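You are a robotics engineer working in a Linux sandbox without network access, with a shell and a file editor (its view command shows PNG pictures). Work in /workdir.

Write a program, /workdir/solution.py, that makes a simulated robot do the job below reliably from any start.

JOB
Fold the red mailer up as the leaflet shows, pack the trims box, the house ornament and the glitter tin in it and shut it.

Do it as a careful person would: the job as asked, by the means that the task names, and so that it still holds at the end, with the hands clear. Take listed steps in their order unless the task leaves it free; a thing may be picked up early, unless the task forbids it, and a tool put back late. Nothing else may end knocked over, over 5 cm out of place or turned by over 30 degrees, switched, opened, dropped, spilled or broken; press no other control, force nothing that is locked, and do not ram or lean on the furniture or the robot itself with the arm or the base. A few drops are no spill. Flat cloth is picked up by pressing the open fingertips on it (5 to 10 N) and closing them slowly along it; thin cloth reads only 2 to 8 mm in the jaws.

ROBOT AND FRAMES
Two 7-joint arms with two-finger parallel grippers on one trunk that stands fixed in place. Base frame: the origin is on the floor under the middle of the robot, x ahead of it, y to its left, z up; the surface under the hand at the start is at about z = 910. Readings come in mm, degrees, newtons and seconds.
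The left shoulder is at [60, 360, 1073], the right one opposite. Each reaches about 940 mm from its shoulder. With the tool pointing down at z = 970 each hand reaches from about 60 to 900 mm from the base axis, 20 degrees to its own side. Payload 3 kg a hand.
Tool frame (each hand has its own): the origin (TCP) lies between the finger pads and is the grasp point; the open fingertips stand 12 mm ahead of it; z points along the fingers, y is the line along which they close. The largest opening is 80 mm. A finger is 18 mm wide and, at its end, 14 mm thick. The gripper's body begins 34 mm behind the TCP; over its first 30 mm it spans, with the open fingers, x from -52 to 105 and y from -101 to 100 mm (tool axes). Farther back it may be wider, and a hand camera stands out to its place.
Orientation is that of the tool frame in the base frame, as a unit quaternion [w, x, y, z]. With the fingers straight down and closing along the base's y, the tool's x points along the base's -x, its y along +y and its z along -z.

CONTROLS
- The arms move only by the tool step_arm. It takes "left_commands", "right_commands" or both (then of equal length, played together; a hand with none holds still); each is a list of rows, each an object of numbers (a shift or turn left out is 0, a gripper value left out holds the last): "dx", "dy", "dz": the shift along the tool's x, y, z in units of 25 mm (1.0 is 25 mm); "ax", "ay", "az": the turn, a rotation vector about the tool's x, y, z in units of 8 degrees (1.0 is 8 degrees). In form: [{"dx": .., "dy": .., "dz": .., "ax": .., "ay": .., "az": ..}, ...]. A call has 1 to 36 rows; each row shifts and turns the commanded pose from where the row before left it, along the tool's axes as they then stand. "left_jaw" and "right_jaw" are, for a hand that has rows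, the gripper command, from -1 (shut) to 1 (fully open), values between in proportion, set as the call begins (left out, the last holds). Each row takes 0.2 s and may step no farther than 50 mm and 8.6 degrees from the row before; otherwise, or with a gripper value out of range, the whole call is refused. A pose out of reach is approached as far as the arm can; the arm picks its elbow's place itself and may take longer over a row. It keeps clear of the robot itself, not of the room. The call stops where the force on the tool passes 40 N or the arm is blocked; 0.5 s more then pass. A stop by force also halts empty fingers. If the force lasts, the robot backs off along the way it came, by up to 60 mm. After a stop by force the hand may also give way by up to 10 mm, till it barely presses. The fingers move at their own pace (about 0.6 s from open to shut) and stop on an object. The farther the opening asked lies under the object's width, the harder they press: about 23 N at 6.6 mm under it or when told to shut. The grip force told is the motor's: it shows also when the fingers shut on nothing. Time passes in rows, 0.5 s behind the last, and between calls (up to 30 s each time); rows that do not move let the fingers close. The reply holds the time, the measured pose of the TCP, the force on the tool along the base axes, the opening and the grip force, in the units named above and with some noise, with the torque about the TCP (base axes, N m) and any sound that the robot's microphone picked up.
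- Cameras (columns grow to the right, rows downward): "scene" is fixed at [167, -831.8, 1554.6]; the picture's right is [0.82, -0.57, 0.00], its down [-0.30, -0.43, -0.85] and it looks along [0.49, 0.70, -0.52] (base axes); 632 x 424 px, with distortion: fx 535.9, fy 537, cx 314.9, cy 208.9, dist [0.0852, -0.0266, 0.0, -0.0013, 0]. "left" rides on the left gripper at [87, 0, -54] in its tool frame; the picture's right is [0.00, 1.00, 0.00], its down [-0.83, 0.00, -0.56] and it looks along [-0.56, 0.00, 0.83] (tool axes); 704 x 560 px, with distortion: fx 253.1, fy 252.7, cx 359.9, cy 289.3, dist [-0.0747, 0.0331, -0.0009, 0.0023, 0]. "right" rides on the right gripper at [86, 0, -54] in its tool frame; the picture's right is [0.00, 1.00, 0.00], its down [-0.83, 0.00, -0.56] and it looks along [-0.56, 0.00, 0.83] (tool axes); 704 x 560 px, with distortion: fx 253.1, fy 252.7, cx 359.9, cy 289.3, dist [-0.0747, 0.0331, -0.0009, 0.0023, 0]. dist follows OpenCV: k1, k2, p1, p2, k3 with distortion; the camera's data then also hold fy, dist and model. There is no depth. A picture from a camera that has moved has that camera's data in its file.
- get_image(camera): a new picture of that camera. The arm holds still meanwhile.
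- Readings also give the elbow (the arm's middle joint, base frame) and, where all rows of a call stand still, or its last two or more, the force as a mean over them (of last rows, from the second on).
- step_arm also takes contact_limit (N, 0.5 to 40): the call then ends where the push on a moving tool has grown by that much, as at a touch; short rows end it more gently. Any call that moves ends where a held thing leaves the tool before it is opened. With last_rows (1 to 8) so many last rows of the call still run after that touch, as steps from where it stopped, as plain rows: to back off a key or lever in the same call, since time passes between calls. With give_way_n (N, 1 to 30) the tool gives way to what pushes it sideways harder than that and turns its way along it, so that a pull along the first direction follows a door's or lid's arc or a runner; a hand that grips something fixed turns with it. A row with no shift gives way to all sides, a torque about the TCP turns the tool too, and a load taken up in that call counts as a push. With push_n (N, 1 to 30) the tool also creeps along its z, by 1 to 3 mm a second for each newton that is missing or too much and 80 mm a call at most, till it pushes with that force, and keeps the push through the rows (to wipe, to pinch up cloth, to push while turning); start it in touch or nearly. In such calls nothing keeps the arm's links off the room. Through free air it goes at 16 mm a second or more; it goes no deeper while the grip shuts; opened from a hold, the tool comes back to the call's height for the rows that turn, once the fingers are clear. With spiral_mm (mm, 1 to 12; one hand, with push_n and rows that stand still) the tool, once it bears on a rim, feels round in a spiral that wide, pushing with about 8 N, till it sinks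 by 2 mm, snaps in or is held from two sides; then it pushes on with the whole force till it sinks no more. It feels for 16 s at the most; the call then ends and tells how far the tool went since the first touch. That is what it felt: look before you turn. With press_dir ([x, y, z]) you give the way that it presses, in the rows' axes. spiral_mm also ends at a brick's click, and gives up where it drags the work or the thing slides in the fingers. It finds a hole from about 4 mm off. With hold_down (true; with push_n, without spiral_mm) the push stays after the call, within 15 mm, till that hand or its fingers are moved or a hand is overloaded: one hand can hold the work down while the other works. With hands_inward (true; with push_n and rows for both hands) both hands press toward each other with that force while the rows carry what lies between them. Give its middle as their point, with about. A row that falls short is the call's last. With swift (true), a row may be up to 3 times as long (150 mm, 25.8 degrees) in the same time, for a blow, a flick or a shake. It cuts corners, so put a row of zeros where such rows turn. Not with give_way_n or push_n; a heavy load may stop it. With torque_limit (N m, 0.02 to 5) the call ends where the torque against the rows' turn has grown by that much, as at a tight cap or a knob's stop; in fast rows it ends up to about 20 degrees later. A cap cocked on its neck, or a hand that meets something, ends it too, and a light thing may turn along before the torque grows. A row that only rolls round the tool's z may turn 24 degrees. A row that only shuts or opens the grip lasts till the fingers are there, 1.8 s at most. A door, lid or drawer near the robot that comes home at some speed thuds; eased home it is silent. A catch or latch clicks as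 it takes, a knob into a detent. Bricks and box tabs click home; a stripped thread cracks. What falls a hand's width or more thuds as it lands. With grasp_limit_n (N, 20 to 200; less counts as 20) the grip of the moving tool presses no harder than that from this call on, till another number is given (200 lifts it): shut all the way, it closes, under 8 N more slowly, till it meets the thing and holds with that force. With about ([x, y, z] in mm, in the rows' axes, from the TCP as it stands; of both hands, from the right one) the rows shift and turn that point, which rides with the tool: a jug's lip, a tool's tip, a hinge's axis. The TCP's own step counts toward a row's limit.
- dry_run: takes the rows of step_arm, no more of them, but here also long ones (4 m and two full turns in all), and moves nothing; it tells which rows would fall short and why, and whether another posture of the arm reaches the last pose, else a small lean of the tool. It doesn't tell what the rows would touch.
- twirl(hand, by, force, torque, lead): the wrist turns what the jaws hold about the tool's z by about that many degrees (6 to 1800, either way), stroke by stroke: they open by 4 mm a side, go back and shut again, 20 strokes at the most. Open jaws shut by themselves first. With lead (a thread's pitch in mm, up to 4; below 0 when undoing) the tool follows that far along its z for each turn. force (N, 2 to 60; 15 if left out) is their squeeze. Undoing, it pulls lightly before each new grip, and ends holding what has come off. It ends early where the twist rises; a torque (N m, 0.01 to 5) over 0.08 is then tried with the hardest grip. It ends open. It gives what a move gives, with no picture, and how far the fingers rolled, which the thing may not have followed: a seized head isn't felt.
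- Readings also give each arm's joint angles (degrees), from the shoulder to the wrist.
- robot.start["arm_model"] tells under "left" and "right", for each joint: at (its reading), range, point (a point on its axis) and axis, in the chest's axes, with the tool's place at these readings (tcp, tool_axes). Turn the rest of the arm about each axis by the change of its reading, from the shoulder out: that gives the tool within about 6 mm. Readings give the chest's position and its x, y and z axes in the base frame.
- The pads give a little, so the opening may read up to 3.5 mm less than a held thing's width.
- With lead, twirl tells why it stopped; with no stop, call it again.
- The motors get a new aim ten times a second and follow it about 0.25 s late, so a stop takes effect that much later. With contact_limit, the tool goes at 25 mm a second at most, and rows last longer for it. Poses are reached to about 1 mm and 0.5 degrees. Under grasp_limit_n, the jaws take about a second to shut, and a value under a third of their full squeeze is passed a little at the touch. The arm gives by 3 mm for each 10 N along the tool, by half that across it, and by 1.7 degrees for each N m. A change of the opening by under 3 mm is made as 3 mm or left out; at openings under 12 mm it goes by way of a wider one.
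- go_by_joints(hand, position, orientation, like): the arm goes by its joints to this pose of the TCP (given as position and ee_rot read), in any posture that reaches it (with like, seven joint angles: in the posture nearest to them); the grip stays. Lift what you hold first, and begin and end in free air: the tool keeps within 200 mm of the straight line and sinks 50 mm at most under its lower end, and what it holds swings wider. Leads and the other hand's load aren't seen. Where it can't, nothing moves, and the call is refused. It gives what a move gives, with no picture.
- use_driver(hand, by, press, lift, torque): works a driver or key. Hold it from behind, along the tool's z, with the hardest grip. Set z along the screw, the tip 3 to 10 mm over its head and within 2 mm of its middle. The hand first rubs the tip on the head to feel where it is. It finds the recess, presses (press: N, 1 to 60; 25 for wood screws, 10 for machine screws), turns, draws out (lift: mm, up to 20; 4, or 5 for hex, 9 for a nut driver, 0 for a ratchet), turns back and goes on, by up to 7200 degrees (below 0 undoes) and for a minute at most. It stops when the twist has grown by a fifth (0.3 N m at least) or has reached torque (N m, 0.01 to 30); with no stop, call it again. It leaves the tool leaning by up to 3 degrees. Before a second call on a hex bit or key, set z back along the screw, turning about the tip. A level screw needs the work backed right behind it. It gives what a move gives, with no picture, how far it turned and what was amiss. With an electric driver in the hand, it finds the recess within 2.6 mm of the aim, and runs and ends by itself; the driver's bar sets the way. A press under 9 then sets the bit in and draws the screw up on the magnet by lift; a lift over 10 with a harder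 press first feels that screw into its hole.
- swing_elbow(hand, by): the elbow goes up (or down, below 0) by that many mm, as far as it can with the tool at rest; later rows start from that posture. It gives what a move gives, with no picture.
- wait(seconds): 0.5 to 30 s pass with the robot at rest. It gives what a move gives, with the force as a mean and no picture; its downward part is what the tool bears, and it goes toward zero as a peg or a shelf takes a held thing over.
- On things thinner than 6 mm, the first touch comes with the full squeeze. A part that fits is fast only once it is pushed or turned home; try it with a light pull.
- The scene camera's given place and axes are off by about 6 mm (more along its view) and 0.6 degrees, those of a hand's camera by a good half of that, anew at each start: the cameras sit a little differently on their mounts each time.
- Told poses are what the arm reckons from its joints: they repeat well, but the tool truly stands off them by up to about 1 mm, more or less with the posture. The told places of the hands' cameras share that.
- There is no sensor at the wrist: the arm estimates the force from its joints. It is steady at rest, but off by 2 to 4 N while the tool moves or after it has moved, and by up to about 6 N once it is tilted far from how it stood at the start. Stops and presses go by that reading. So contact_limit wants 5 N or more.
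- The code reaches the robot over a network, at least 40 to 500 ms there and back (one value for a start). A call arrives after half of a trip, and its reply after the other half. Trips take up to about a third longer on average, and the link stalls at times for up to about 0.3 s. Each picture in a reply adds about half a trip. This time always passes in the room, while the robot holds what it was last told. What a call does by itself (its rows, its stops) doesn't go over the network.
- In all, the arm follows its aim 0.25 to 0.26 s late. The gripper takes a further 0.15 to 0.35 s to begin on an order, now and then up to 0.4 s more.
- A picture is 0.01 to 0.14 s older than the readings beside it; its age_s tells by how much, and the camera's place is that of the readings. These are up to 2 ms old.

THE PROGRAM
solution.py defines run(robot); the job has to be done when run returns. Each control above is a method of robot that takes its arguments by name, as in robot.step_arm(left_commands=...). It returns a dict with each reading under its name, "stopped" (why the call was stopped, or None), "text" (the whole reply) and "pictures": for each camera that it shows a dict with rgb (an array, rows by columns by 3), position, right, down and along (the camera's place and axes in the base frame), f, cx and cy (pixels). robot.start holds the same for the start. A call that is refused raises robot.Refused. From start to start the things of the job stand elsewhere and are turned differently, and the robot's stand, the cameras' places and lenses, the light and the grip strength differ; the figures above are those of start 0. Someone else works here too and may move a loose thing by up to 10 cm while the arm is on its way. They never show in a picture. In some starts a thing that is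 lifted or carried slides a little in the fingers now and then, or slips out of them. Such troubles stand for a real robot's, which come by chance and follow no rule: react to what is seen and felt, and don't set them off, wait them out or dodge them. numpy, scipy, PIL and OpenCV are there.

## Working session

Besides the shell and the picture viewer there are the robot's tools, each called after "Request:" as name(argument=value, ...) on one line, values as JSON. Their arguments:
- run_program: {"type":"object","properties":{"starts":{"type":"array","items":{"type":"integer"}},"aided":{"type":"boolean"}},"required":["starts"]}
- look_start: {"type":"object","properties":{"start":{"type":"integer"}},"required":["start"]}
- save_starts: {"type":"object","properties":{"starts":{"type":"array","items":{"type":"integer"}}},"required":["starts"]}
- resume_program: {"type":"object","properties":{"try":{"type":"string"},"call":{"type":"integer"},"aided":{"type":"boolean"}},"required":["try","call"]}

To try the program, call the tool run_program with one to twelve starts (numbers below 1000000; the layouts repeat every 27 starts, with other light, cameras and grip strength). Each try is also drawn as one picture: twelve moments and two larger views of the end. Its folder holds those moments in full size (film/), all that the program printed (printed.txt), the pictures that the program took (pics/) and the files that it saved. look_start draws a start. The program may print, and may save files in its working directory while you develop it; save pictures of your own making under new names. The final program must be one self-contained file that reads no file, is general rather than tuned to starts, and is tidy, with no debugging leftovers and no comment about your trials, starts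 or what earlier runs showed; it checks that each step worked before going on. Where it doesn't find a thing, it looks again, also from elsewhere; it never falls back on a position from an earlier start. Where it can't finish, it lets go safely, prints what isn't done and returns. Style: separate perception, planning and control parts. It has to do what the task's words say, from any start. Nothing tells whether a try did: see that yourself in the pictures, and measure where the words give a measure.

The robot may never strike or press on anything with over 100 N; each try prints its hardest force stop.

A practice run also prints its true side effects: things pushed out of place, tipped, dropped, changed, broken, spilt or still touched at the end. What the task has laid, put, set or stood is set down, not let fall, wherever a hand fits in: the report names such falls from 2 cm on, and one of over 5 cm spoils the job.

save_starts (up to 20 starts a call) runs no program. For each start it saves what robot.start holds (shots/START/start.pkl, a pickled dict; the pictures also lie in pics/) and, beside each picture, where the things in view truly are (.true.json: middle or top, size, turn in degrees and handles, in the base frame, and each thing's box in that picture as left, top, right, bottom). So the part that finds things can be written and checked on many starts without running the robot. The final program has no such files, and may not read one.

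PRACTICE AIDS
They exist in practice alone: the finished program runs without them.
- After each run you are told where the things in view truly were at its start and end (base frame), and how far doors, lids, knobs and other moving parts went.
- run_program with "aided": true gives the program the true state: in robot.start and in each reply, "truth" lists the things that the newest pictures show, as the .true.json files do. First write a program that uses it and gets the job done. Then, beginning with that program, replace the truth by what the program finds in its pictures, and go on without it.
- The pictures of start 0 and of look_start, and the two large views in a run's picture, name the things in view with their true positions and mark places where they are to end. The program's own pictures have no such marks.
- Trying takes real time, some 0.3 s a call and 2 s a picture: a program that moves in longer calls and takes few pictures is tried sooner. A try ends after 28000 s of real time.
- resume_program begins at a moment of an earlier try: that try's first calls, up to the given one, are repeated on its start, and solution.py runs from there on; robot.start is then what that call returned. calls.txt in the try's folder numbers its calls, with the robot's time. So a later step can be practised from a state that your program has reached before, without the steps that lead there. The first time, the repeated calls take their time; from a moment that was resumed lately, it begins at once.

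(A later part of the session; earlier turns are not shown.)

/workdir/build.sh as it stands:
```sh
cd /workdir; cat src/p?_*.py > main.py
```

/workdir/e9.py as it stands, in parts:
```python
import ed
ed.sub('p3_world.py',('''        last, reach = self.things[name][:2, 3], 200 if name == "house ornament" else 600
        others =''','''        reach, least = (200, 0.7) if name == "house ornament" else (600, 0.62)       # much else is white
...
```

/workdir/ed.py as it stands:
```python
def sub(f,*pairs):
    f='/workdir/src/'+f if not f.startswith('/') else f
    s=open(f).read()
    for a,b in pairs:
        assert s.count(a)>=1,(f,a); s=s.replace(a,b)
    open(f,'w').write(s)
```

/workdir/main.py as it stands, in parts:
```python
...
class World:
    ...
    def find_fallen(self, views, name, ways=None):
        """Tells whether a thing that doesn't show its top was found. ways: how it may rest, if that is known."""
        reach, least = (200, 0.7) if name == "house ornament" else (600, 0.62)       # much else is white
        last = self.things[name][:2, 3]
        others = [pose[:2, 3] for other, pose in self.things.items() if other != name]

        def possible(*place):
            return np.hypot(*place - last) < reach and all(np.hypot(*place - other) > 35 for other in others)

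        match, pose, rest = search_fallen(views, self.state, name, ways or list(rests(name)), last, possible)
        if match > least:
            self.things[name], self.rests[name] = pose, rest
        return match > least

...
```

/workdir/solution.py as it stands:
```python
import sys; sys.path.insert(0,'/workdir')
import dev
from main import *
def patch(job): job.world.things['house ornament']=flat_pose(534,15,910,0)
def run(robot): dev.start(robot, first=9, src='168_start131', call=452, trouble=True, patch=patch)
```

Request:
resume_program(try="168_start131", call=452, aided=true)

```text
start 131: the program ran to its end; ended at 1316 s after 313 calls; force stops 0; side effects: none; picture: runs/169_start131/film.png
truly, at the start (base frame, mm): red mailer middle [628.0, 181.0, 911.0], turned -97.0 degrees; trims box middle [765.0, -148.0, 919.0], turned 122.0 degrees; red mailer inside top [632.0, 181.0, 913.0], turned -97.0 degrees; house ornament middle [514.0, -57.0, 919.0], turned -169.0 degrees; glitter tin middle [560.0, -164.0, 919.0], turned 8.0 degrees; red mailer front wall middle [541.0, 193.0, 911.0], turned to 0.0 degrees (shut 90.0, open 0.0); red mailer left front ear middle [557.0, 310.0, 911.0], turned to -0.0 degrees (shut 90.0, open 0.0); snowy tree middle [618.0, -310.0, 957.0], turned -90.0 degrees; snowy tree middle [565.0, -257.0, 957.0], turned -90.0 degrees; blue window gable middle [531.0, -379.0, 975.0], turned -135.0 degrees; red door gable middle [502.0, -350.0, 975.0], turned -135.0 degrees; red mailer right front ear middle [527.0, 75.0, 911.0], turned to -0.0 degrees (shut 90.0, open 0.0); window wall middle [472.0, -320.0, 949.0], turned -135.0 degrees; red mailer left outer wall middle [645.0, 313.0, 911.0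], turned to -0.0 degrees (shut 90.0, open 0.0); window wall middle [442.0, -290.0, 949.0], turned -135.0 degrees; red mailer left wall top middle [650.0, 350.0, 911.0], turned to 0.0 degrees (shut 90.0, open 0.0)
truly, at the end (base frame, mm): red mailer left wall top middle [561.0, 194.0, 980.0], turned to 89.8 degrees (shut 90.0, open 0.0); red mailer right wall top middle [561.0, 4.0, 980.0], turned to 89.0 degrees (shut 90.0, open 0.0); red mailer right front ear middle [531.0, 4.0, 944.0], turned to 89.5 degrees (shut 90.0, open 0.0); red mailer left lid wing middle [562.0, 186.0, 953.0], turned to 91.4 degrees (shut 90.0, open 0.0); red mailer right lid wing middle [563.0, 13.0, 953.0], turned to 91.3 degrees (shut 90.0, open 0.0); red mailer left outer wall middle [561.0, 198.0, 946.0], turned to 89.6 degrees (shut 90.0, open 0.0); red mailer right outer wall middle [561.0, 1.0, 946.0], turned to 89.6 degrees (shut 90.0, open 0.0); red mailer left inner wall middle [561.0, 191.0, 946.0], turned to 89.6 degrees (shut 90.0, open 0.0); red mailer right inner wall middle [561.0, 8.0, 946.0], turned to 90.4 degrees (shut 90.0, open 0.0); red mailer lid middle [561.0, 99.0, 978.0], turned to 90.7 degrees (shut 90.0, open 0.0); red mailer front wall middle [507.0, 99.0, 945.0], turned to 89.2 degrees (shut 90.0, open 0.0); red mailer tuck flap middle [510.0, 99.0, 946.0], turned to 88.9 degrees (shut 90.0, open 0.0); window wall middle [442.0, -290.0, 949.0], turned -135.0 degrees; red mailer back wall middle [614.0, 99.0, 946.0], turned to 91.1 degrees (shut 90.0, open 0.0); snowy tree middle [565.0, -257.0, 957.0], turned -90.0 degrees; window wall middle [472.0, -320.0, 949.0], turned -135.0 degrees
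truly, parts that move: red mailer front wall turns from 90 (shut) to 0 (open) degrees: 0 at the start, 0 to 147.4 on the way, 89.2 at the end; red mailer left front ear turns from 90 (shut) to 0 (open) degrees: -0 at the start, -27.9 to 126.6 on the way, 89.5 at the end; red mailer right front ear turns from 90 (shut) to 0 (open) degrees: -0 at the start, -27.9 to 126.1 on the way, 89.5 at the end; red mailer left outer wall turns from 90 (shut) to 0 (open) degrees: -0 at the start, -0 to 90.3 on the way, 89.6 at the end; red mailer left wall top turns from 90 (shut) to 0 (open) degrees: 0 at the start, 0 to 98.7 on the way, 89.8 at the end; red mailer right wall top turns from 90 (shut) to 0 (open) degrees: 0 at the start, -0.3 to 98.9 on the way, 89 at the end; red mailer right outer wall turns from 90 (shut) to 0 (open) degrees: -0 at the start, -1.7 to 90.4 on the way, 89.6 at the end; red mailer right inner wall turns from 90 (shut) to 0 (open) degrees: 0 at the start, 0 to 105.9 on the way, 90.4 at the end
Trying to pack the house ornament: resumed.
```

```bash
cd /workdir; grep -v "^  \.#" runs/169_start131/log.txt | cut -c1-170 | head -50; grep MOVED runs/169_start131/log.txt | cut -c1-150 | head -20
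```

```text
== 9 pack the house ornament call 452 t=743
== TROUBLE #452 resumed
  #454 INBOX trims box [-54.1   5.1  -2. ]
 #461 pack>look 0.88 [558 193 -91] err [ 0.7 -0.4  0.1] lbe~89
 #501 fallen house ornament True 0.82 h50 [529 -56 171] true [528 -55 935 -30  90]
 #510 fallen house ornament True 0.71 h50 [529 -56 172] true [528 -55 935 -30  90]
  #513 go_by_joints retire>take_posture:1631  [  1 -22  44 137  30  27 -20] [ -4 -34  -1 132   0  82  -4]
 #517 begin>look 0.88 [558 193 -91] err [ 0.7 -0.1  0.1]
 #566 fallen house ornament True 0.90 h0 [533 -32  84] true [532 -31 919 -96 180]
 #575 fallen house ornament True 0.86 h0 [533 -31  84] true [532 -31 919 -96 180]
 #580 fallen house ornament True 0.88 h0 [532 -31  84] true [532 -31 919 -96 180]
 #580 house ornament True [532 -31  84] err (array([-0.1,  0.1,  0. , -0.5]), 180) [224.3 -22.2   9. ]
 #583 fallen house ornament True 0.85 h0 [530 -31  84] true [532 -31 919 -96 180]
 #583 house ornament True [530 -31  84] err (array([-1.6,  0.1,  0. , -0.5]), 180) [224.3 -22.2   9. ]
 #591 check put_in 0.79 [0.5 0.  0. ] true [-0.7  0.1 -0.1]
  #594 INBOX house ornament [48.   2.8  1. ]
  #595 INBOX house ornament [55.  3.  3.]
 #599 fallen house ornament True 0.70 h0 [589 136 -88] true [559 137 922 -88 180]
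 #599 house ornament True [589 136 -88] err (array([29.7, -1. , -3. , -0.5]), 180) [55.9  2.2 12. ]
 #605 pack>look 0.87 [558 191 -91] err [ 0.6 -0.6  0.2]
== 10 pack the glitter tin call 605 t=1030
 #611 glitter tin True [ 560 -164   38] err (array([-0.3, -0.1,  0. , 30.5]), 0) [355.4   7.4   9. ]
 #614 glitter tin True [ 560 -164   38] err (array([ 0.1,  0.3,  0. , 30.2]), 0) [355.4   7.4   9. ]
  #618 DRY reaches>_in_reach:1695 right hand would fall short: row 16, 17, 18 (row 16: joint 1 at its end (1 is at the shoulder); short by 6.0 mm and 0.0 degrees; another
 #625 check put_in 0.74 [-0.1 -1.4  0.1] true [-0.6  0.6 -0.2]
  #628 INBOX glitter tin [ 1. -1.  0.]
 #631 glitter tin True [555 191 164] err (array([-1. , -0.2,  0. , 29.6]), 0) [ 0.5 -1.6 12. ]
  #634 go_by_joints retire>take_posture:1631  [  1 -22  44 137  30  26 -20] [ -4 -34   0 132   0  82  -4]
 #638 pack>look 0.87 [558 191 -91] err [ 0.5 -0.8  0.2]
== 11 fold the lid's wings call 638 t=1091
 #643 check hold_front 0.68 [-0.5 -1.2  0.2] true [-0.5  0.8 -0.2]
 #654 begin>look 0.87 [560  99 -90] err [ 1.  -0.6  0.1]
 #659 check hold_front 0.65 [ 0.8  1.4 -1.4] true [-1.   0.6 -0.1]
 #679 fold_wing>look 0.88 [560  99 -90] err [ 0.2 -0.2 -0.1]
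 #684 check hold_front 0.76 [-0.3 -1.   0.1] true [-0.2  0.2  0.1]
 #704 fold_wing>look 0.89 [561  99 -90] err [ 0.7 -0.2 -0.3]
== 12 fold the tuck flap call 704 t=1200
 #713 check hold_left_wall 0.83 [ 0.3 -2.2  0.3] true [-0.7  0.2  0.3]
  #732 go_by_joints retire>take_posture:1631  [  8 -30  29 146  38  30 -35] [ 23  16 -40 127  80 101  38]
 #736 crease_tuck>look 0.90 [561  99 -90] err [0.4 0.2 0. ] t=50+1
== 13 shut the lid call 736 t=1256
 #745 check hold_left_wall 0.81 [ 0.7 -2.6  0.3] true [-0.4 -0.2 -0. ]
  #753 shut_lid:2552 stopped in row 7 (right hand): the held thing left the tool; the commanded pose is now the measured one
 #765 shut_lid>look 0.86 [561  99 -90] err [0.4 0.2 0.1]
== END call 765 t=1316
  .#525 MOVED house ornament [528 -55 935 -30] -> [532 -31 919 -96 180] since 524
  .#586 MOVED house ornament [532 -31 919 -96] -> [529 -31 951 -96 180] since 585
  .#589 MOVED house ornament [529 -31 951 -96] -> [ 560  157 1017  -91  160] since 586
  .#593 MOVED house ornament [ 560  157 1017  -91] -> [559 145 934 -90 160] since 591
  .#594 MOVED house ornament [559 145 934 -90] -> [559 144 922 -90 180] since 593
  .#617 MOVED glitter tin [ 560 -165  919    8] -> [ 561 -165  951    8    1] since 616
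  .#621 MOVED glitter tin [ 561 -165  951    8] -> [ 531  -99 1017  149    1] since 617
  .#623 MOVED glitter tin [ 531  -99 1017  149] -> [ 558  191 1025  134    1] since 621
  .#627 MOVED glitter tin [ 558  191 1025  134] -> [556 191 941 134   1] since 625
  .#628 MOVED glitter tin [556 191 941 134] -> [556 191 922 134   0] since 627
  .#648 MOVED red mailer [557 191 912 -91] -> [559 100 912 -90   0] since 646
  .#648 MOVED trims box [563 246 922  87] -> [564 154 922  88   0] since 646
  .#648 MOVED house ornament [559 137 922 -88] -> [562  45 922 -87 180] since 646
  .#648 MOVED glitter tin [557 191 922 134] -> [558 100 922 135   0] since 646
```

```bash
cd /workdir; python - <<'EOF'
import ed
ed.sub('p3_world.py',('(200, 0.7) if name == "house ornament" else (600, 0.62)       # much','(200, 0.66) if name == "house ornament" else (600, 0.62)      # much'))
EOF
bash build.sh; cp main.py solution.py; cp main.py main_v170.py; python -c "import solution"; grep -n "open(\|pickle\|truth\|import" solution.py
```

```text
7:import itertools
8:import re
9:from contextlib import suppress
10:from functools import partial
12:import cv2
13:import numpy as np
14:from scipy import ndimage
15:from scipy.spatial.transform import Rotation
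```

Request:
run_program(starts=[202,203,204,205,206,207,208,209,210,211,212,213])

```text
start 202: the program ran to its end; ended at 1144 s after 780 calls; force stops 0; side effects: none; picture: runs/170_start202/film.png
truly, at the start (base frame, mm): red mailer middle [665.0, 127.0, 911.0], turned -57.0 degrees; trims box middle [809.0, -215.0, 919.0], turned -9.0 degrees; red mailer inside top [668.0, 129.0, 913.0], turned -57.0 degrees; house ornament middle [586.0, -210.0, 919.0], turned 132.0 degrees; glitter tin middle [722.0, -197.0, 919.0], turned -149.0 degrees; red mailer left front ear middle [528.0, 180.0, 911.0], turned to -0.0 degrees (shut 90.0, open 0.0); red mailer left outer wall middle [593.0, 238.0, 911.0], turned to -0.0 degrees (shut 90.0, open 0.0); red mailer left wall top middle [573.0, 270.0, 911.0], turned to 0.0 degrees (shut 90.0, open 0.0); red mailer left inner wall middle [553.0, 300.0, 911.0], turned to 0.0 degrees (shut 90.0, open 0.0); window wall middle [492.0, -340.0, 949.0], turned -135.0 degrees; red door gable middle [552.0, -400.0, 975.0], turned -135.0 degrees; window wall middle [522.0, -370.0, 949.0], turned -135.0 degrees; red mailer left back ear middle [673.0, 273.0, 911.0], turned to 0.0 degrees (shut 90.0, open 0.0); red mailer front wall middle [591.0, 79.0, 911.0], turned to 0.0 degrees (shut 90.0, open 0.0); snowy tree middle [615.0, -307.0, 957.0], turned -90.0 degrees; blue window gable middle [581.0, -430.0, 975.0], turned -135.0 degrees
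truly, at the end (base frame, mm): red mailer right wall top middle [573.0, 7.0, 980.0], turned to 86.7 degrees (shut 90.0, open 0.0); red mailer left wall top middle [575.0, 197.0, 980.0], turned to 89.9 degrees (shut 90.0, open 0.0); red mailer left front ear middle [544.0, 197.0, 944.0], turned to 89.5 degrees (shut 90.0, open 0.0); red mailer right lid wing middle [575.0, 14.0, 952.0], turned to 89.3 degrees (shut 90.0, open 0.0); red mailer left lid wing middle [576.0, 189.0, 952.0], turned to 90.5 degrees (shut 90.0, open 0.0); red mailer right outer wall middle [573.0, 3.0, 946.0], turned to 89.6 degrees (shut 90.0, open 0.0); red mailer left outer wall middle [575.0, 200.0, 946.0], turned to 89.6 degrees (shut 90.0, open 0.0); red mailer right inner wall middle [573.0, 10.0, 946.0], turned to 92.7 degrees (shut 90.0, open 0.0); red mailer left inner wall middle [575.0, 193.0, 946.0], turned to 89.5 degrees (shut 90.0, open 0.0); red mailer lid middle [574.0, 102.0, 977.0], turned to 91.1 degrees (shut 90.0, open 0.0); red mailer front wall middle [520.0, 102.0, 945.0], turned to 89.3 degrees (shut 90.0, open 0.0); red mailer tuck flap middle [523.0, 102.0, 945.0], turned to 88.5 degrees (shut 90.0, open 0.0); dishwasher tablet middle [670.0, 410.0, 917.0], turned -66.0 degrees; window wall middle [492.0, -340.0, 949.0], turned -135.0 degrees; snowy tree middle [615.0, -307.0, 957.0], turned -90.0 degrees; dishwasher program dial middle [503.0, 365.0, 797.0], turned to 0.0 degrees (shut 0.0, open 240.0)
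truly, parts that move: red mailer left front ear turns from 90 (shut) to 0 (open) degrees: -0 at the start, -24 to 125.5 on the way, 89.5 at the end; red mailer left outer wall turns from 90 (shut) to 0 (open) degrees: -0 at the start, -0 to 90.4 on the way, 89.6 at the end; red mailer left wall top turns from 90 (shut) to 0 (open) degrees: 0 at the start, 0 to 99 on the way, 89.9 at the end; red mailer left inner wall turns from 90 (shut) to 0 (open) degrees: 0 at the start, -0.1 to 105.9 on the way, 89.5 at the end; red mailer left back ear turns from 90 (shut) to 0 (open) degrees: 0 at the start, -22.7 to 134.2 on the way, 89.5 at the end; red mailer front wall turns from 90 (shut) to 0 (open) degrees: 0 at the start, 0 to 145.7 on the way, 89.3 at the end; red mailer right front ear turns from 90 (shut) to 0 (open) degrees: -0 at the start, -24 to 124.5 on the way, 89.5 at the end; red mailer right outer wall turns from 90 (shut) to 0 (open) degrees: -0 at the start, -0.6 to 90.4 on the way, 89.6 at the end
The mailer is folded, packed and shut.

start 203: the program ran to its end; ended at 1082 s after 684 calls; force stops 0; side effects: none; picture: runs/170_start203/film.png
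truly, at the start (base frame, mm): red mailer middle [617.0, 52.0, 911.0], turned -106.0 degrees; trims box middle [737.0, -217.0, 919.0], turned -51.0 degrees; red mailer inside top [621.0, 51.0, 913.0], turned -106.0 degrees; house ornament middle [526.0, -265.0, 919.0], turned 9.0 degrees; glitter tin middle [631.0, -259.0, 919.0], turned 67.0 degrees; red mailer left outer wall middle [654.0, 180.0, 911.0], turned to -0.0 degrees (shut 90.0, open 0.0); red mailer left front ear middle [567.0, 191.0, 911.0], turned to -0.0 degrees (shut 90.0, open 0.0); red mailer left wall top middle [664.0, 216.0, 911.0], turned to 0.0 degrees (shut 90.0, open 0.0); red mailer left inner wall middle [674.0, 251.0, 911.0], turned to 0.0 degrees (shut 90.0, open 0.0); snowy tree middle [565.0, -357.0, 957.0], turned -90.0 degrees; window wall middle [442.0, -390.0, 949.0], turned -135.0 degrees; red mailer front wall middle [533.0, 77.0, 911.0], turned to 0.0 degrees (shut 90.0, open 0.0); red mailer left back ear middle [733.0, 143.0, 911.0], turned to 0.0 degrees (shut 90.0, open 0.0); window wall middle [472.0, -420.0, 949.0], turned -135.0 degrees; red door gable middle [502.0, -450.0, 975.0], turned -135.0 degrees; red mailer back wall middle [702.0, 28.0, 911.0], turned to -0.0 degrees (shut 90.0, open 0.0)
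truly, at the end (base frame, mm): red mailer right wall top middle [560.0, -21.0, 980.0], turned to 88.4 degrees (shut 90.0, open 0.0); red mailer left wall top middle [557.0, 170.0, 980.0], turned to 89.4 degrees (shut 90.0, open 0.0); red mailer right front ear middle [529.0, -21.0, 944.0], turned to 89.5 degrees (shut 90.0, open 0.0); red mailer left front ear middle [527.0, 169.0, 944.0], turned to 89.5 degrees (shut 90.0, open 0.0); red mailer right lid wing middle [561.0, -12.0, 952.0], turned to 91.4 degrees (shut 90.0, open 0.0); red mailer left lid wing middle [559.0, 161.0, 952.0], turned to 90.9 degrees (shut 90.0, open 0.0); red mailer right outer wall middle [560.0, -24.0, 946.0], turned to 89.6 degrees (shut 90.0, open 0.0); red mailer left outer wall middle [557.0, 173.0, 946.0], turned to 89.6 degrees (shut 90.0, open 0.0); red mailer right inner wall middle [560.0, -17.0, 946.0], turned to 91.0 degrees (shut 90.0, open 0.0); red mailer left inner wall middle [557.0, 166.0, 946.0], turned to 90.0 degrees (shut 90.0, open 0.0); red mailer lid middle [559.0, 75.0, 977.0], turned to 91.3 degrees (shut 90.0, open 0.0); red mailer front wall middle [504.0, 74.0, 945.0], turned to 89.3 degrees (shut 90.0, open 0.0); dishwasher tablet middle [620.0, 360.0, 917.0], turned -66.0 degrees; dishwasher tablet middle [635.0, 420.0, 917.0], turned -78.0 degrees; dishwasher program dial middle [453.0, 315.0, 797.0], turned to 0.0 degrees (shut 0.0, open 240.0); window wall middle [442.0, -390.0, 949.0], turned -135.0 degrees
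truly, parts that move: red mailer left outer wall turns from 90 (shut) to 0 (open) degrees: -0 at the start, -0.4 to 90.4 on the way, 89.6 at the end; red mailer left front ear turns from 90 (shut) to 0 (open) degrees: -0 at the start, -28.2 to 125.9 on the way, 89.5 at the end; red mailer left wall top turns from 90 (shut) to 0 (open) degrees: 0 at the start, 0 to 99 on the way, 89.4 at the end; red mailer left inner wall turns from 90 (shut) to 0 (open) degrees: 0 at the start, 0 to 105.7 on the way, 90 at the end; red mailer front wall turns from 90 (shut) to 0 (open) degrees: 0 at the start, 0 to 147.5 on the way, 89.3 at the end; red mailer left back ear turns from 90 (shut) to 0 (open) degrees: 0 at the start, -30.3 to 134.4 on the way, 89.5 at the end; red mailer back wall turns from 90 (shut) to 0 (open) degrees: -0 at the start, -0 to 149.6 on the way, 91.1 at the end; red mailer right back ear turns from 90 (shut) to 0 (open) degrees: 0 at the start, -30.3 to 133.8 on the way, 89.5 at the end
Trying to pack the glitter tin: the thing left the fingers.
The mailer is folded, packed and shut.

start 204: the program ran to its end; ended at 1393 s after 783 calls; force stops 0; side effects: none; picture: runs/170_start204/film.png
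truly, at the start (base frame, mm): red mailer middle [728.0, 101.0, 911.0], turned 65.0 degrees; trims box middle [853.0, -226.0, 919.0], turned -95.0 degrees; red mailer inside top [724.0, 103.0, 913.0], turned 65.0 degrees; house ornament middle [662.0, -224.0, 919.0], turned 85.0 degrees; glitter tin middle [771.0, -134.0, 919.0], turned 156.0 degrees; window wall middle [542.0, -340.0, 949.0], turned -135.0 degrees; window wall middle [572.0, -370.0, 949.0], turned -135.0 degrees; red door gable middle [602.0, -400.0, 975.0], turned -135.0 degrees; snowy tree middle [665.0, -307.0, 957.0], turned -90.0 degrees; red mailer lid middle [570.0, 175.0, 911.0], turned to -0.0 degrees (shut 90.0, open 0.0); red mailer tuck flap middle [495.0, 210.0, 911.0], turned to -0.0 degrees (shut 90.0, open 0.0); red mailer back wall middle [648.0, 138.0, 911.0], turned to -0.0 degrees (shut 90.0, open 0.0); red mailer left lid wing middle [523.0, 74.0, 911.0], turned to 0.0 degrees (shut 90.0, open 0.0); blue window gable middle [631.0, -429.0, 975.0], turned -135.0 degrees; red mailer left inner wall middle [640.0, -86.0, 911.0], turned to 0.0 degrees (shut 90.0, open 0.0); wall holder middle [587.0, -385.0, 919.0], turned -135.0 degrees
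truly, at the end (base frame, mm): red mailer middle [624.0, 101.0, 911.0], turned -88.0 degrees; red mailer right wall top middle [627.0, 6.0, 980.0], turned to 88.5 degrees (shut 90.0, open 0.0); red mailer left wall top middle [621.0, 196.0, 980.0], turned to 89.7 degrees (shut 90.0, open 0.0); red mailer right lid wing middle [628.0, 16.0, 952.0], turned to 92.8 degrees (shut 90.0, open 0.0); red mailer right outer wall middle [627.0, 3.0, 946.0], turned to 89.6 degrees (shut 90.0, open 0.0); red mailer left lid wing middle [623.0, 187.0, 952.0], turned to 93.0 degrees (shut 90.0, open 0.0); red mailer left outer wall middle [621.0, 200.0, 946.0], turned to 89.6 degrees (shut 90.0, open 0.0); red mailer right inner wall middle [627.0, 10.0, 946.0], turned to 90.9 degrees (shut 90.0, open 0.0); red mailer left inner wall middle [621.0, 193.0, 946.0], turned to 89.7 degrees (shut 90.0, open 0.0); red mailer lid middle [624.0, 101.0, 978.0], turned to 91.1 degrees (shut 90.0, open 0.0); red mailer front wall middle [569.0, 100.0, 945.0], turned to 89.3 degrees (shut 90.0, open 0.0); red mailer tuck flap middle [572.0, 100.0, 945.0], turned to 88.5 degrees (shut 90.0, open 0.0); red mailer back wall middle [677.0, 103.0, 946.0], turned to 91.1 degrees (shut 90.0, open 0.0); window wall middle [542.0, -340.0, 949.0], turned -135.0 degrees; dishwasher tablet middle [720.0, 410.0, 917.0], turned -66.0 degrees; snowy tree middle [665.0, -307.0, 957.0], turned -90.0 degrees
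truly, parts that move: red mailer lid turns from 90 (shut) to 0 (open) degrees: -0 at the start, -7.2 to 91.1 on the way, 91.1 at the end; red mailer tuck flap turns from 90 (shut) to 0 (open) degrees: -0 at the start, -0 to 109.5 on the way, 88.5 at the end; red mailer back wall turns from 90 (shut) to 0 (open) degrees: -0 at the start, -0.1 to 146.9 on the way, 91.1 at the end; red mailer left lid wing turns from 90 (shut) to 0 (open) degrees: 0 at the start, -2.4 to 172 on the way, 93 at the end; red mailer left inner wall turns from 90 (shut) to 0 (open) degrees: 0 at the start, 0 to 106.7 on the way, 89.7 at the end; red mailer right lid wing turns from 90 (shut) to 0 (open) degrees: 0 at the start, -1.1 to 171.9 on the way, 92.8 at the end; red mailer left wall top turns from 90 (shut) to 0 (open) degrees: 0 at the start, 0 to 99.1 on the way, 89.7 at the end; red mailer left outer wall turns from 90 (shut) to 0 (open) degrees: -0 at the start, -1.9 to 90.3 on the way, 89.6 at the end
The mailer is folded, packed and shut.

start 205: the program ran to its end; ended at 1268 s after 660 calls; force stops 0; side effects: none; picture: runs/170_start205/film.png
truly, at the start (base frame, mm): red mailer middle [607.0, 12.0, 911.0], turned -52.0 degrees; trims box middle [613.0, -273.0, 919.0], turned 170.0 degrees; red mailer inside top [610.0, 15.0, 913.0], turned -52.0 degrees; house ornament middle [515.0, -197.0, 919.0], turned 136.0 degrees; glitter tin middle [749.0, -239.0, 919.0], turned 114.0 degrees; red mailer left inner wall middle [481.0, 176.0, 911.0], turned to 0.0 degrees (shut 90.0, open 0.0); red mailer left wall top middle [503.0, 147.0, 911.0], turned to 0.0 degrees (shut 90.0, open 0.0); red mailer left outer wall middle [526.0, 117.0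, 911.0], turned to -0.0 degrees (shut 90.0, open 0.0); red mailer left front ear middle [466.0, 53.0, 911.0], turned to -0.0 degrees (shut 90.0, open 0.0); snowy tree middle [515.0, -407.0, 957.0], turned -90.0 degrees; window wall middle [392.0, -440.0, 949.0], turned -135.0 degrees; red mailer left back ear middle [603.0, 159.0, 911.0], turned to 0.0 degrees (shut 90.0, open 0.0); window wall middle [422.0, -470.0, 949.0], turned -135.0 degrees; red door gable middle [452.0, -500.0, 975.0], turned -135.0 degrees; snowy tree middle [568.0, -460.0, 957.0], turned -90.0 degrees; blue window gable middle [481.0, -529.0, 975.0], turned -135.0 degrees
truly, at the end (base frame, mm): red mailer left wall top middle [505.0, 142.0, 979.0], turned to 93.9 degrees (shut 90.0, open 0.0); red mailer right wall top middle [526.0, -47.0, 980.0], turned to 89.1 degrees (shut 90.0, open 0.0); red mailer left lid wing middle [508.0, 132.0, 953.0], turned to 93.9 degrees (shut 90.0, open 0.0); red mailer right lid wing middle [526.0, -38.0, 953.0], turned to 92.7 degrees (shut 90.0, open 0.0); red mailer left outer wall middle [505.0, 145.0, 946.0], turned to 89.6 degrees (shut 90.0, open 0.0); red mailer right outer wall middle [526.0, -51.0, 946.0], turned to 89.6 degrees (shut 90.0, open 0.0); red mailer left inner wall middle [506.0, 138.0, 946.0], turned to 85.5 degrees (shut 90.0, open 0.0); red mailer right inner wall middle [525.0, -43.0, 946.0], turned to 90.3 degrees (shut 90.0, open 0.0); red mailer lid middle [516.0, 47.0, 978.0], turned to 90.9 degrees (shut 90.0, open 0.0); red mailer front wall middle [461.0, 42.0, 945.0], turned to 89.2 degrees (shut 90.0, open 0.0); red mailer tuck flap middle [464.0, 42.0, 945.0], turned to 88.8 degrees (shut 90.0, open 0.0); red mailer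 back wall middle [569.0, 53.0, 946.0], turned to 91.1 degrees (shut 90.0, open 0.0); dishwasher tablet middle [574.0, 312.0, 917.0], turned -62.0 degrees; dishwasher tablet middle [585.0, 370.0, 917.0], turned -78.0 degrees; dishwasher program dial middle [403.0, 265.0, 797.0], turned to 0.0 degrees (shut 0.0, open 240.0); snowy tree middle [515.0, -407.0, 957.0], turned -90.0 degrees
truly, parts that move: red mailer left inner wall turns from 90 (shut) to 0 (open) degrees: 0 at the start, 0 to 109.7 on the way, 85.5 at the end; red mailer left wall top turns from 90 (shut) to 0 (open) degrees: 0 at the start, 0 to 99.3 on the way, 93.9 at the end; red mailer left outer wall turns from 90 (shut) to 0 (open) degrees: -0 at the start, -0 to 90.4 on the way, 89.6 at the end; red mailer left front ear turns from 90 (shut) to 0 (open) degrees: -0 at the start, -27.9 to 127.7 on the way, 89.5 at the end; red mailer left back ear turns from 90 (shut) to 0 (open) degrees: 0 at the start, -28 to 136.7 on the way, 89.5 at the end; red mailer right front ear turns from 90 (shut) to 0 (open) degrees: -0 at the start, -27.9 to 122.7 on the way, 89.5 at the end; red mailer left lid wing turns from 90 (shut) to 0 (open) degrees: 0 at the start, -0.7 to 172 on the way, 93.9 at the end; red mailer right outer wall turns from 90 (shut) to 0 (open) degrees: -0 at the start, -2.6 to 90.4 on the way, 89.6 at the end
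The mailer is folded, packed and shut.

start 206: the program ran to its end; ended at 950 s after 626 calls; force stops 0; side effects: none; picture: runs/170_start206/film.png
truly, at the start (base frame, mm): red mailer middle [667.0, 75.0, 911.0], turned -53.0 degrees; trims box middle [633.0, -287.0, 919.0], turned 147.0 degrees; red mailer inside top [670.0, 78.0, 913.0], turned -53.0 degrees; house ornament middle [512.0, -226.0, 919.0], turned 91.0 degrees; glitter tin middle [638.0, -144.0, 919.0], turned -151.0 degrees; red door gable middle [452.0, -450.0, 975.0], turned -135.0 degrees; snowy tree middle [515.0, -357.0, 957.0], turned -90.0 degrees; window wall middle [392.0, -390.0, 949.0], turned -135.0 degrees; window wall middle [422.0, -420.0, 949.0], turned -135.0 degrees; blue window gable middle [481.0, -479.0, 975.0], turned -135.0 degrees; snowy tree middle [568.0, -410.0, 957.0], turned -90.0 degrees; red mailer left wall top middle [564.0, 210.0, 911.0], turned to 0.0 degrees (shut 90.0, open 0.0); red mailer left inner wall middle [541.0, 240.0, 911.0], turned to 0.0 degrees (shut 90.0, open 0.0); red mailer left front ear middle [526.0, 117.0, 911.0], turned to -0.0 degrees (shut 90.0, open 0.0); red mailer left outer wall middle [586.0, 181.0, 911.0], turned to -0.0 degrees (shut 90.0, open 0.0); wall holder middle [437.0, -435.0, 919.0], turned -135.0 degrees
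truly, at the end (base frame, mm): red mailer left wall top middle [518.0, 189.0, 980.0], turned to 90.4 degrees (shut 90.0, open 0.0); red mailer right wall top middle [518.0, -1.0, 980.0], turned to 89.0 degrees (shut 90.0, open 0.0); red mailer left lid wing middle [520.0, 181.0, 952.0], turned to 90.6 degrees (shut 90.0, open 0.0); red mailer right lid wing middle [520.0, 7.0, 952.0], turned to 89.9 degrees (shut 90.0, open 0.0); red mailer left outer wall middle [518.0, 192.0, 946.0], turned to 89.6 degrees (shut 90.0, open 0.0); red mailer right outer wall middle [518.0, -5.0, 946.0], turned to 89.6 degrees (shut 90.0, open 0.0); red mailer left inner wall middle [518.0, 185.0, 946.0], turned to 89.0 degrees (shut 90.0, open 0.0); red mailer right inner wall middle [518.0, 2.0, 946.0], turned to 90.4 degrees (shut 90.0, open 0.0); red mailer lid middle [518.0, 94.0, 978.0], turned to 91.0 degrees (shut 90.0, open 0.0); red mailer front wall middle [464.0, 94.0, 945.0], turned to 89.3 degrees (shut 90.0, open 0.0); red mailer tuck flap middle [467.0, 94.0, 945.0], turned to 88.6 degrees (shut 90.0, open 0.0); dishwasher tablet middle [570.0, 360.0, 917.0], turned -66.0 degrees; dishwasher tablet middle [585.0, 420.0, 917.0], turned -78.0 degrees; dishwasher program dial middle [403.0, 315.0, 797.0], turned to 0.0 degrees (shut 0.0, open 240.0); dishwasher tablet middle [570.0, 480.0, 917.0], turned -90.0 degrees; dishwasher start button middle [412.0, 32.0, 791.0], slid to -0.0 (shut 0.0, open 2.0)
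truly, parts that move: red mailer left wall top turns from 90 (shut) to 0 (open) degrees: 0 at the start, 0 to 99.2 on the way, 90.4 at the end; red mailer left inner wall turns from 90 (shut) to 0 (open) degrees: 0 at the start, -0.1 to 109.2 on the way, 89 at the end; red mailer left front ear turns from 90 (shut) to 0 (open) degrees: -0 at the start, -28 to 126.4 on the way, 89.5 at the end; red mailer left outer wall turns from 90 (shut) to 0 (open) degrees: -0 at the start, -0.2 to 90.4 on the way, 89.6 at the end; red mailer left back ear turns from 90 (shut) to 0 (open) degrees: 0 at the start, -25.3 to 135 on the way, 89.5 at the end; red mailer right front ear turns from 90 (shut) to 0 (open) degrees: -0 at the start, -28 to 122.8 on the way, 89.5 at the end; red mailer front wall turns from 90 (shut) to 0 (open) degrees: 0 at the start, 0 to 147.5 on the way, 89.3 at the end; red mailer left lid wing turns from 90 (shut) to 0 (open) degrees: 0 at the start, -0.6 to 171.9 on the way, 90.6 at the end
The mailer is folded, packed and shut.

start 207: the program ran to its end; ended at 1015 s after 647 calls; force stops 0; side effects: none; picture: runs/170_start207/film.png
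truly, at the start (base frame, mm): red mailer middle [577.0, 135.0, 911.0], turned -74.0 degrees; trims box middle [751.0, -64.0, 919.0], turned -100.0 degrees; red mailer inside top [581.0, 136.0, 913.0], turned -74.0 degrees; house ornament middle [500.0, -110.0, 919.0], turned 30.0 degrees; glitter tin middle [661.0, -161.0, 919.0], turned -16.0 degrees; red mailer left wall top middle [530.0, 298.0, 911.0], turned to 0.0 degrees (shut 90.0, open 0.0); red mailer left inner wall middle [520.0, 334.0, 911.0], turned to 0.0 degrees (shut 90.0, open 0.0); snowy tree middle [565.0, -257.0, 957.0], turned -90.0 degrees; red mailer left outer wall middle [541.0, 262.0, 911.0], turned to -0.0 degrees (shut 90.0, open 0.0); red mailer left back ear middle [628.0, 273.0, 911.0], turned to 0.0 degrees (shut 90.0, open 0.0); red door gable middle [502.0, -350.0, 975.0], turned -135.0 degrees; snowy tree middle [618.0, -310.0, 957.0], turned -90.0 degrees; window wall middle [472.0, -320.0, 949.0], turned -135.0 degrees; window wall middle [442.0, -290.0, 949.0], turned -135.0 degrees; dishwasher tablet middle [620.0, 460.0, 917.0], turned -66.0 degrees; red mailer left front ear middle [461.0, 226.0, 911.0], turned to -0.0 degrees (shut 90.0, open 0.0)
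truly, at the end (base frame, mm): red mailer left wall top middle [561.0, 196.0, 980.0], turned to 88.8 degrees (shut 90.0, open 0.0); red mailer right wall top middle [563.0, 6.0, 980.0], turned to 87.9 degrees (shut 90.0, open 0.0); red mailer left front ear middle [531.0, 196.0, 944.0], turned to 89.5 degrees (shut 90.0, open 0.0); red mailer right front ear middle [533.0, 5.0, 944.0], turned to 89.5 degrees (shut 90.0, open 0.0); red mailer left lid wing middle [563.0, 187.0, 952.0], turned to 91.6 degrees (shut 90.0, open 0.0); red mailer right lid wing middle [565.0, 14.0, 952.0], turned to 90.1 degrees (shut 90.0, open 0.0); red mailer left outer wall middle [561.0, 199.0, 946.0], turned to 89.6 degrees (shut 90.0, open 0.0); red mailer right outer wall middle [563.0, 2.0, 946.0], turned to 89.6 degrees (shut 90.0, open 0.0); red mailer left inner wall middle [561.0, 192.0, 946.0], turned to 90.6 degrees (shut 90.0, open 0.0); red mailer right inner wall middle [563.0, 9.0, 946.0], turned to 91.5 degrees (shut 90.0, open 0.0); red mailer lid middle [562.0, 101.0, 977.0], turned to 91.4 degrees (shut 90.0, open 0.0); red mailer front wall middle [508.0, 100.0, 945.0], turned to 89.3 degrees (shut 90.0, open 0.0); window wall middle [442.0, -290.0, 949.0], turned -135.0 degrees; red mailer back wall middle [616.0, 101.0, 946.0], turned to 91.1 degrees (shut 90.0, open 0.0); snowy tree middle [565.0, -257.0, 957.0], turned -90.0 degrees; window wall middle [472.0, -320.0, 949.0], turned -135.0 degrees
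truly, parts that move: red mailer left wall top turns from 90 (shut) to 0 (open) degrees: 0 at the start, 0 to 98.9 on the way, 88.8 at the end; red mailer left inner wall turns from 90 (shut) to 0 (open) degrees: 0 at the start, -0.1 to 109.3 on the way, 90.6 at the end; red mailer left outer wall turns from 90 (shut) to 0 (open) degrees: -0 at the start, -0 to 90.3 on the way, 89.6 at the end; red mailer left back ear turns from 90 (shut) to 0 (open) degrees: 0 at the start, -27.6 to 134.3 on the way, 89.5 at the end; red mailer left front ear turns from 90 (shut) to 0 (open) degrees: -0 at the start, -29.6 to 125.9 on the way, 89.5 at the end; red mailer right outer wall turns from 90 (shut) to 0 (open) degrees: -0 at the start, -1.3 to 90.4 on the way, 89.6 at the end; red mailer right wall top turns from 90 (shut) to 0 (open) degrees: 0 at the start, -0.3 to 98.9 on the way, 87.9 at the end; red mailer right inner wall turns from 90 (shut) to 0 (open) degrees: 0 at the start, 0 to 110.5 on the way, 91.5 at the end
The mailer is folded, packed and shut.

start 208: the program ran to its end; ended at 1678 s after 1005 calls; force stops 0; side effects: none; picture: runs/170_start208/film.png
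truly, at the start (base frame, mm): red mailer middle [689.0, 215.0, 911.0], turned -141.0 degrees; trims box middle [748.0, -203.0, 919.0], turned -134.0 degrees; red mailer inside top [691.0, 212.0, 913.0], turned -141.0 degrees; house ornament middle [573.0, -214.0, 919.0], turned -128.0 degrees; glitter tin middle [601.0, -101.0, 919.0], turned -153.0 degrees; red door gable middle [502.0, -400.0, 975.0], turned -135.0 degrees; snowy tree middle [565.0, -307.0, 957.0], turned -90.0 degrees; blue window gable middle [531.0, -429.0, 975.0], turned -135.0 degrees; window wall middle [472.0, -370.0, 949.0], turned -135.0 degrees; snowy tree middle [618.0, -360.0, 957.0], turned -90.0 degrees; window wall middle [442.0, -340.0, 949.0], turned -135.0 degrees; wall holder middle [487.0, -385.0, 919.0], turned -135.0 degrees; red mailer front wall middle [634.0, 284.0, 911.0], turned to 0.0 degrees (shut 90.0, open 0.0); red mailer right front ear middle [542.0, 208.0, 911.0], turned to -0.0 degrees (shut 90.0, open 0.0); dishwasher tablet middle [620.0, 410.0, 917.0], turned -66.0 degrees; red mailer right outer wall middle [586.0, 132.0, 911.0], turned to -0.0 degrees (shut 90.0, open 0.0)
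truly, at the end (base frame, mm): red mailer left wall top middle [559.0, 194.0, 980.0], turned to 89.3 degrees (shut 90.0, open 0.0); red mailer right wall top middle [561.0, 4.0, 980.0], turned to 88.4 degrees (shut 90.0, open 0.0); red mailer left front ear middle [528.0, 194.0, 944.0], turned to 89.5 degrees (shut 90.0, open 0.0); red mailer right front ear middle [530.0, 4.0, 944.0], turned to 89.5 degrees (shut 90.0, open 0.0); red mailer left lid wing middle [560.0, 185.0, 953.0], turned to 91.1 degrees (shut 90.0, open 0.0); red mailer right lid wing middle [562.0, 13.0, 953.0], turned to 92.0 degrees (shut 90.0, open 0.0); red mailer left outer wall middle [559.0, 197.0, 946.0], turned to 89.6 degrees (shut 90.0, open 0.0); red mailer right outer wall middle [561.0, 0.0, 946.0], turned to 89.6 degrees (shut 90.0, open 0.0); red mailer left inner wall middle [559.0, 190.0, 946.0], turned to 90.1 degrees (shut 90.0, open 0.0); red mailer right inner wall middle [560.0, 8.0, 946.0], turned to 91.0 degrees (shut 90.0, open 0.0); red mailer lid middle [560.0, 99.0, 978.0], turned to 90.7 degrees (shut 90.0, open 0.0); red mailer front wall middle [505.0, 98.0, 945.0], turned to 89.2 degrees (shut 90.0, open 0.0); red mailer tuck flap middle [508.0, 98.0, 946.0], turned to 88.9 degrees (shut 90.0, open 0.0); dishwasher tablet middle [620.0, 410.0, 917.0], turned -66.0 degrees; window wall middle [442.0, -340.0, 949.0], turned -135.0 degrees; snowy tree middle [565.0, -307.0, 957.0], turned -90.0 degrees
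truly, parts that move: red mailer front wall turns from 90 (shut) to 0 (open) degrees: 0 at the start, 0 to 146 on the way, 89.2 at the end; red mailer right front ear turns from 90 (shut) to 0 (open) degrees: -0 at the start, -25 to 127.9 on the way, 89.5 at the end; red mailer right outer wall turns from 90 (shut) to 0 (open) degrees: -0 at the start, -2.1 to 90.4 on the way, 89.6 at the end; red mailer right back ear turns from 90 (shut) to 0 (open) degrees: 0 at the start, -27.7 to 136.3 on the way, 89.5 at the end; red mailer right lid wing turns from 90 (shut) to 0 (open) degrees: 0 at the start, -1.1 to 172 on the way, 92 at the end; red mailer left front ear turns from 90 (shut) to 0 (open) degrees: -0 at the start, -25 to 125 on the way, 89.5 at the end; red mailer right wall top turns from 90 (shut) to 0 (open) degrees: 0 at the start, -0.3 to 98.1 on the way, 88.4 at the end; red mailer right inner wall turns from 90 (shut) to 0 (open) degrees: 0 at the start, 0 to 115.4 on the way, 91 at the end
Trying to roll the right wall in: the right wall's tabs didn't click home.
Trying to pack the trims box: the thing left the fingers.
The mailer is folded, packed and shut.

start 209: the program ran to its end; ended at 1029 s after 634 calls; force stops 0; side effects: none; picture: runs/170_start209/film.png
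truly, at the start (base frame, mm): red mailer middle [583.0, 140.0, 911.0], turned -72.0 degrees; trims box middle [739.0, -169.0, 919.0], turned -164.0 degrees; red mailer inside top [587.0, 141.0, 913.0], turned -72.0 degrees; house ornament middle [503.0, -93.0, 919.0], turned 23.0 degrees; glitter tin middle [610.0, -235.0, 919.0], turned 158.0 degrees; window wall middle [442.0, -340.0, 949.0], turned -135.0 degrees; snowy tree middle [565.0, -307.0, 957.0], turned -90.0 degrees; window wall middle [472.0, -370.0, 949.0], turned -135.0 degrees; red mailer front wall middle [499.0, 113.0, 911.0], turned to 0.0 degrees (shut 90.0, open 0.0); red door gable middle [502.0, -400.0, 975.0], turned -135.0 degrees; red mailer left front ear middle [463.0, 226.0, 911.0], turned to -0.0 degrees (shut 90.0, open 0.0); red mailer left outer wall middle [541.0, 266.0, 911.0], turned to -0.0 degrees (shut 90.0, open 0.0); blue window gable middle [531.0, -430.0, 975.0], turned -135.0 degrees; snowy tree middle [618.0, -360.0, 957.0], turned -90.0 degrees; red mailer left wall top middle [530.0, 302.0, 911.0], turned to 0.0 degrees (shut 90.0, open 0.0); red mailer back wall middle [667.0, 168.0, 911.0], turned to -0.0 degrees (shut 90.0, open 0.0)
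truly, at the end (base frame, mm): red mailer right wall top middle [564.0, 3.0, 980.0], turned to 88.3 degrees (shut 90.0, open 0.0); red mailer left wall top middle [561.0, 194.0, 980.0], turned to 89.4 degrees (shut 90.0, open 0.0); red mailer left front ear middle [531.0, 193.0, 944.0], turned to 89.5 degrees (shut 90.0, open 0.0); red mailer right lid wing middle [566.0, 12.0, 952.0], turned to 90.7 degrees (shut 90.0, open 0.0); red mailer right outer wall middle [564.0, 0.0, 946.0], turned to 89.6 degrees (shut 90.0, open 0.0); red mailer right inner wall middle [564.0, 7.0, 946.0], turned to 91.1 degrees (shut 90.0, open 0.0); red mailer left lid wing middle [563.0, 185.0, 952.0], turned to 91.2 degrees (shut 90.0, open 0.0); red mailer left outer wall middle [561.0, 197.0, 946.0], turned to 89.6 degrees (shut 90.0, open 0.0); red mailer left inner wall middle [561.0, 190.0, 946.0], turned to 90.0 degrees (shut 90.0, open 0.0); red mailer lid middle [563.0, 98.0, 977.0], turned to 91.3 degrees (shut 90.0, open 0.0); red mailer front wall middle [508.0, 98.0, 945.0], turned to 89.3 degrees (shut 90.0, open 0.0); red mailer tuck flap middle [511.0, 98.0, 944.0], turned to 88.3 degrees (shut 90.0, open 0.0); dishwasher tablet middle [620.0, 410.0, 917.0], turned -66.0 degrees; window wall middle [442.0, -340.0, 949.0], turned -135.0 degrees; snowy tree middle [565.0, -307.0, 957.0], turned -90.0 degrees; dishwasher tablet middle [635.0, 470.0, 917.0], turned -78.0 degrees
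truly, parts that move: red mailer front wall turns from 90 (shut) to 0 (open) degrees: 0 at the start, 0 to 147.4 on the way, 89.3 at the end; red mailer left front ear turns from 90 (shut) to 0 (open) degrees: -0 at the start, -27.9 to 125.2 on the way, 89.5 at the end; red mailer left outer wall turns from 90 (shut) to 0 (open) degrees: -0 at the start, -0 to 90.4 on the way, 89.6 at the end; red mailer left wall top turns from 90 (shut) to 0 (open) degrees: 0 at the start, 0 to 99.1 on the way, 89.4 at the end; red mailer back wall turns from 90 (shut) to 0 (open) degrees: -0 at the start, -0.1 to 148.6 on the way, 91.1 at the end; red mailer right outer wall turns from 90 (shut) to 0 (open) degrees: -0 at the start, -1.4 to 90.4 on the way, 89.6 at the end; red mailer right wall top turns from 90 (shut) to 0 (open) degrees: 0 at the start, -0.6 to 98.4 on the way, 88.3 at the end; red mailer left back ear turns from 90 (shut) to 0 (open) degrees: 0 at the start, -27.7 to 133.2 on the way, 89.5 at the end
The mailer is folded, packed and shut.

start 210: the program ran to its end; ended at 1000 s after 685 calls; force stops 0; side effects: none; picture: runs/170_start210/film.png
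truly, at the start (base frame, mm): red mailer middle [642.0, 96.0, 911.0], turned -112.0 degrees; trims box middle [776.0, -183.0, 919.0], turned -64.0 degrees; red mailer inside top [646.0, 95.0, 913.0], turned -112.0 degrees; house ornament middle [574.0, -223.0, 919.0], turned -178.0 degrees; glitter tin middle [656.0, -157.0, 919.0], turned 144.0 degrees; snowy tree middle [615.0, -307.0, 957.0], turned -90.0 degrees; red door gable middle [552.0, -400.0, 975.0], turned -135.0 degrees; window wall middle [492.0, -340.0, 949.0], turned -135.0 degrees; window wall middle [522.0, -370.0, 949.0], turned -135.0 degrees; blue window gable middle [581.0, -430.0, 975.0], turned -135.0 degrees; snowy tree middle [668.0, -360.0, 957.0], turned -90.0 degrees; wall holder middle [537.0, -385.0, 919.0], turned -135.0 degrees; red mailer front wall middle [561.0, 129.0, 911.0], turned to 0.0 degrees (shut 90.0, open 0.0); red mailer right inner wall middle [566.0, -96.0, 911.0], turned to 0.0 degrees (shut 90.0, open 0.0); red mailer left front ear middle [606.0, 239.0, 911.0], turned to -0.0 degrees (shut 90.0, open 0.0); red mailer right wall top middle [580.0, -62.0, 911.0], turned to 0.0 degrees (shut 90.0, open 0.0)
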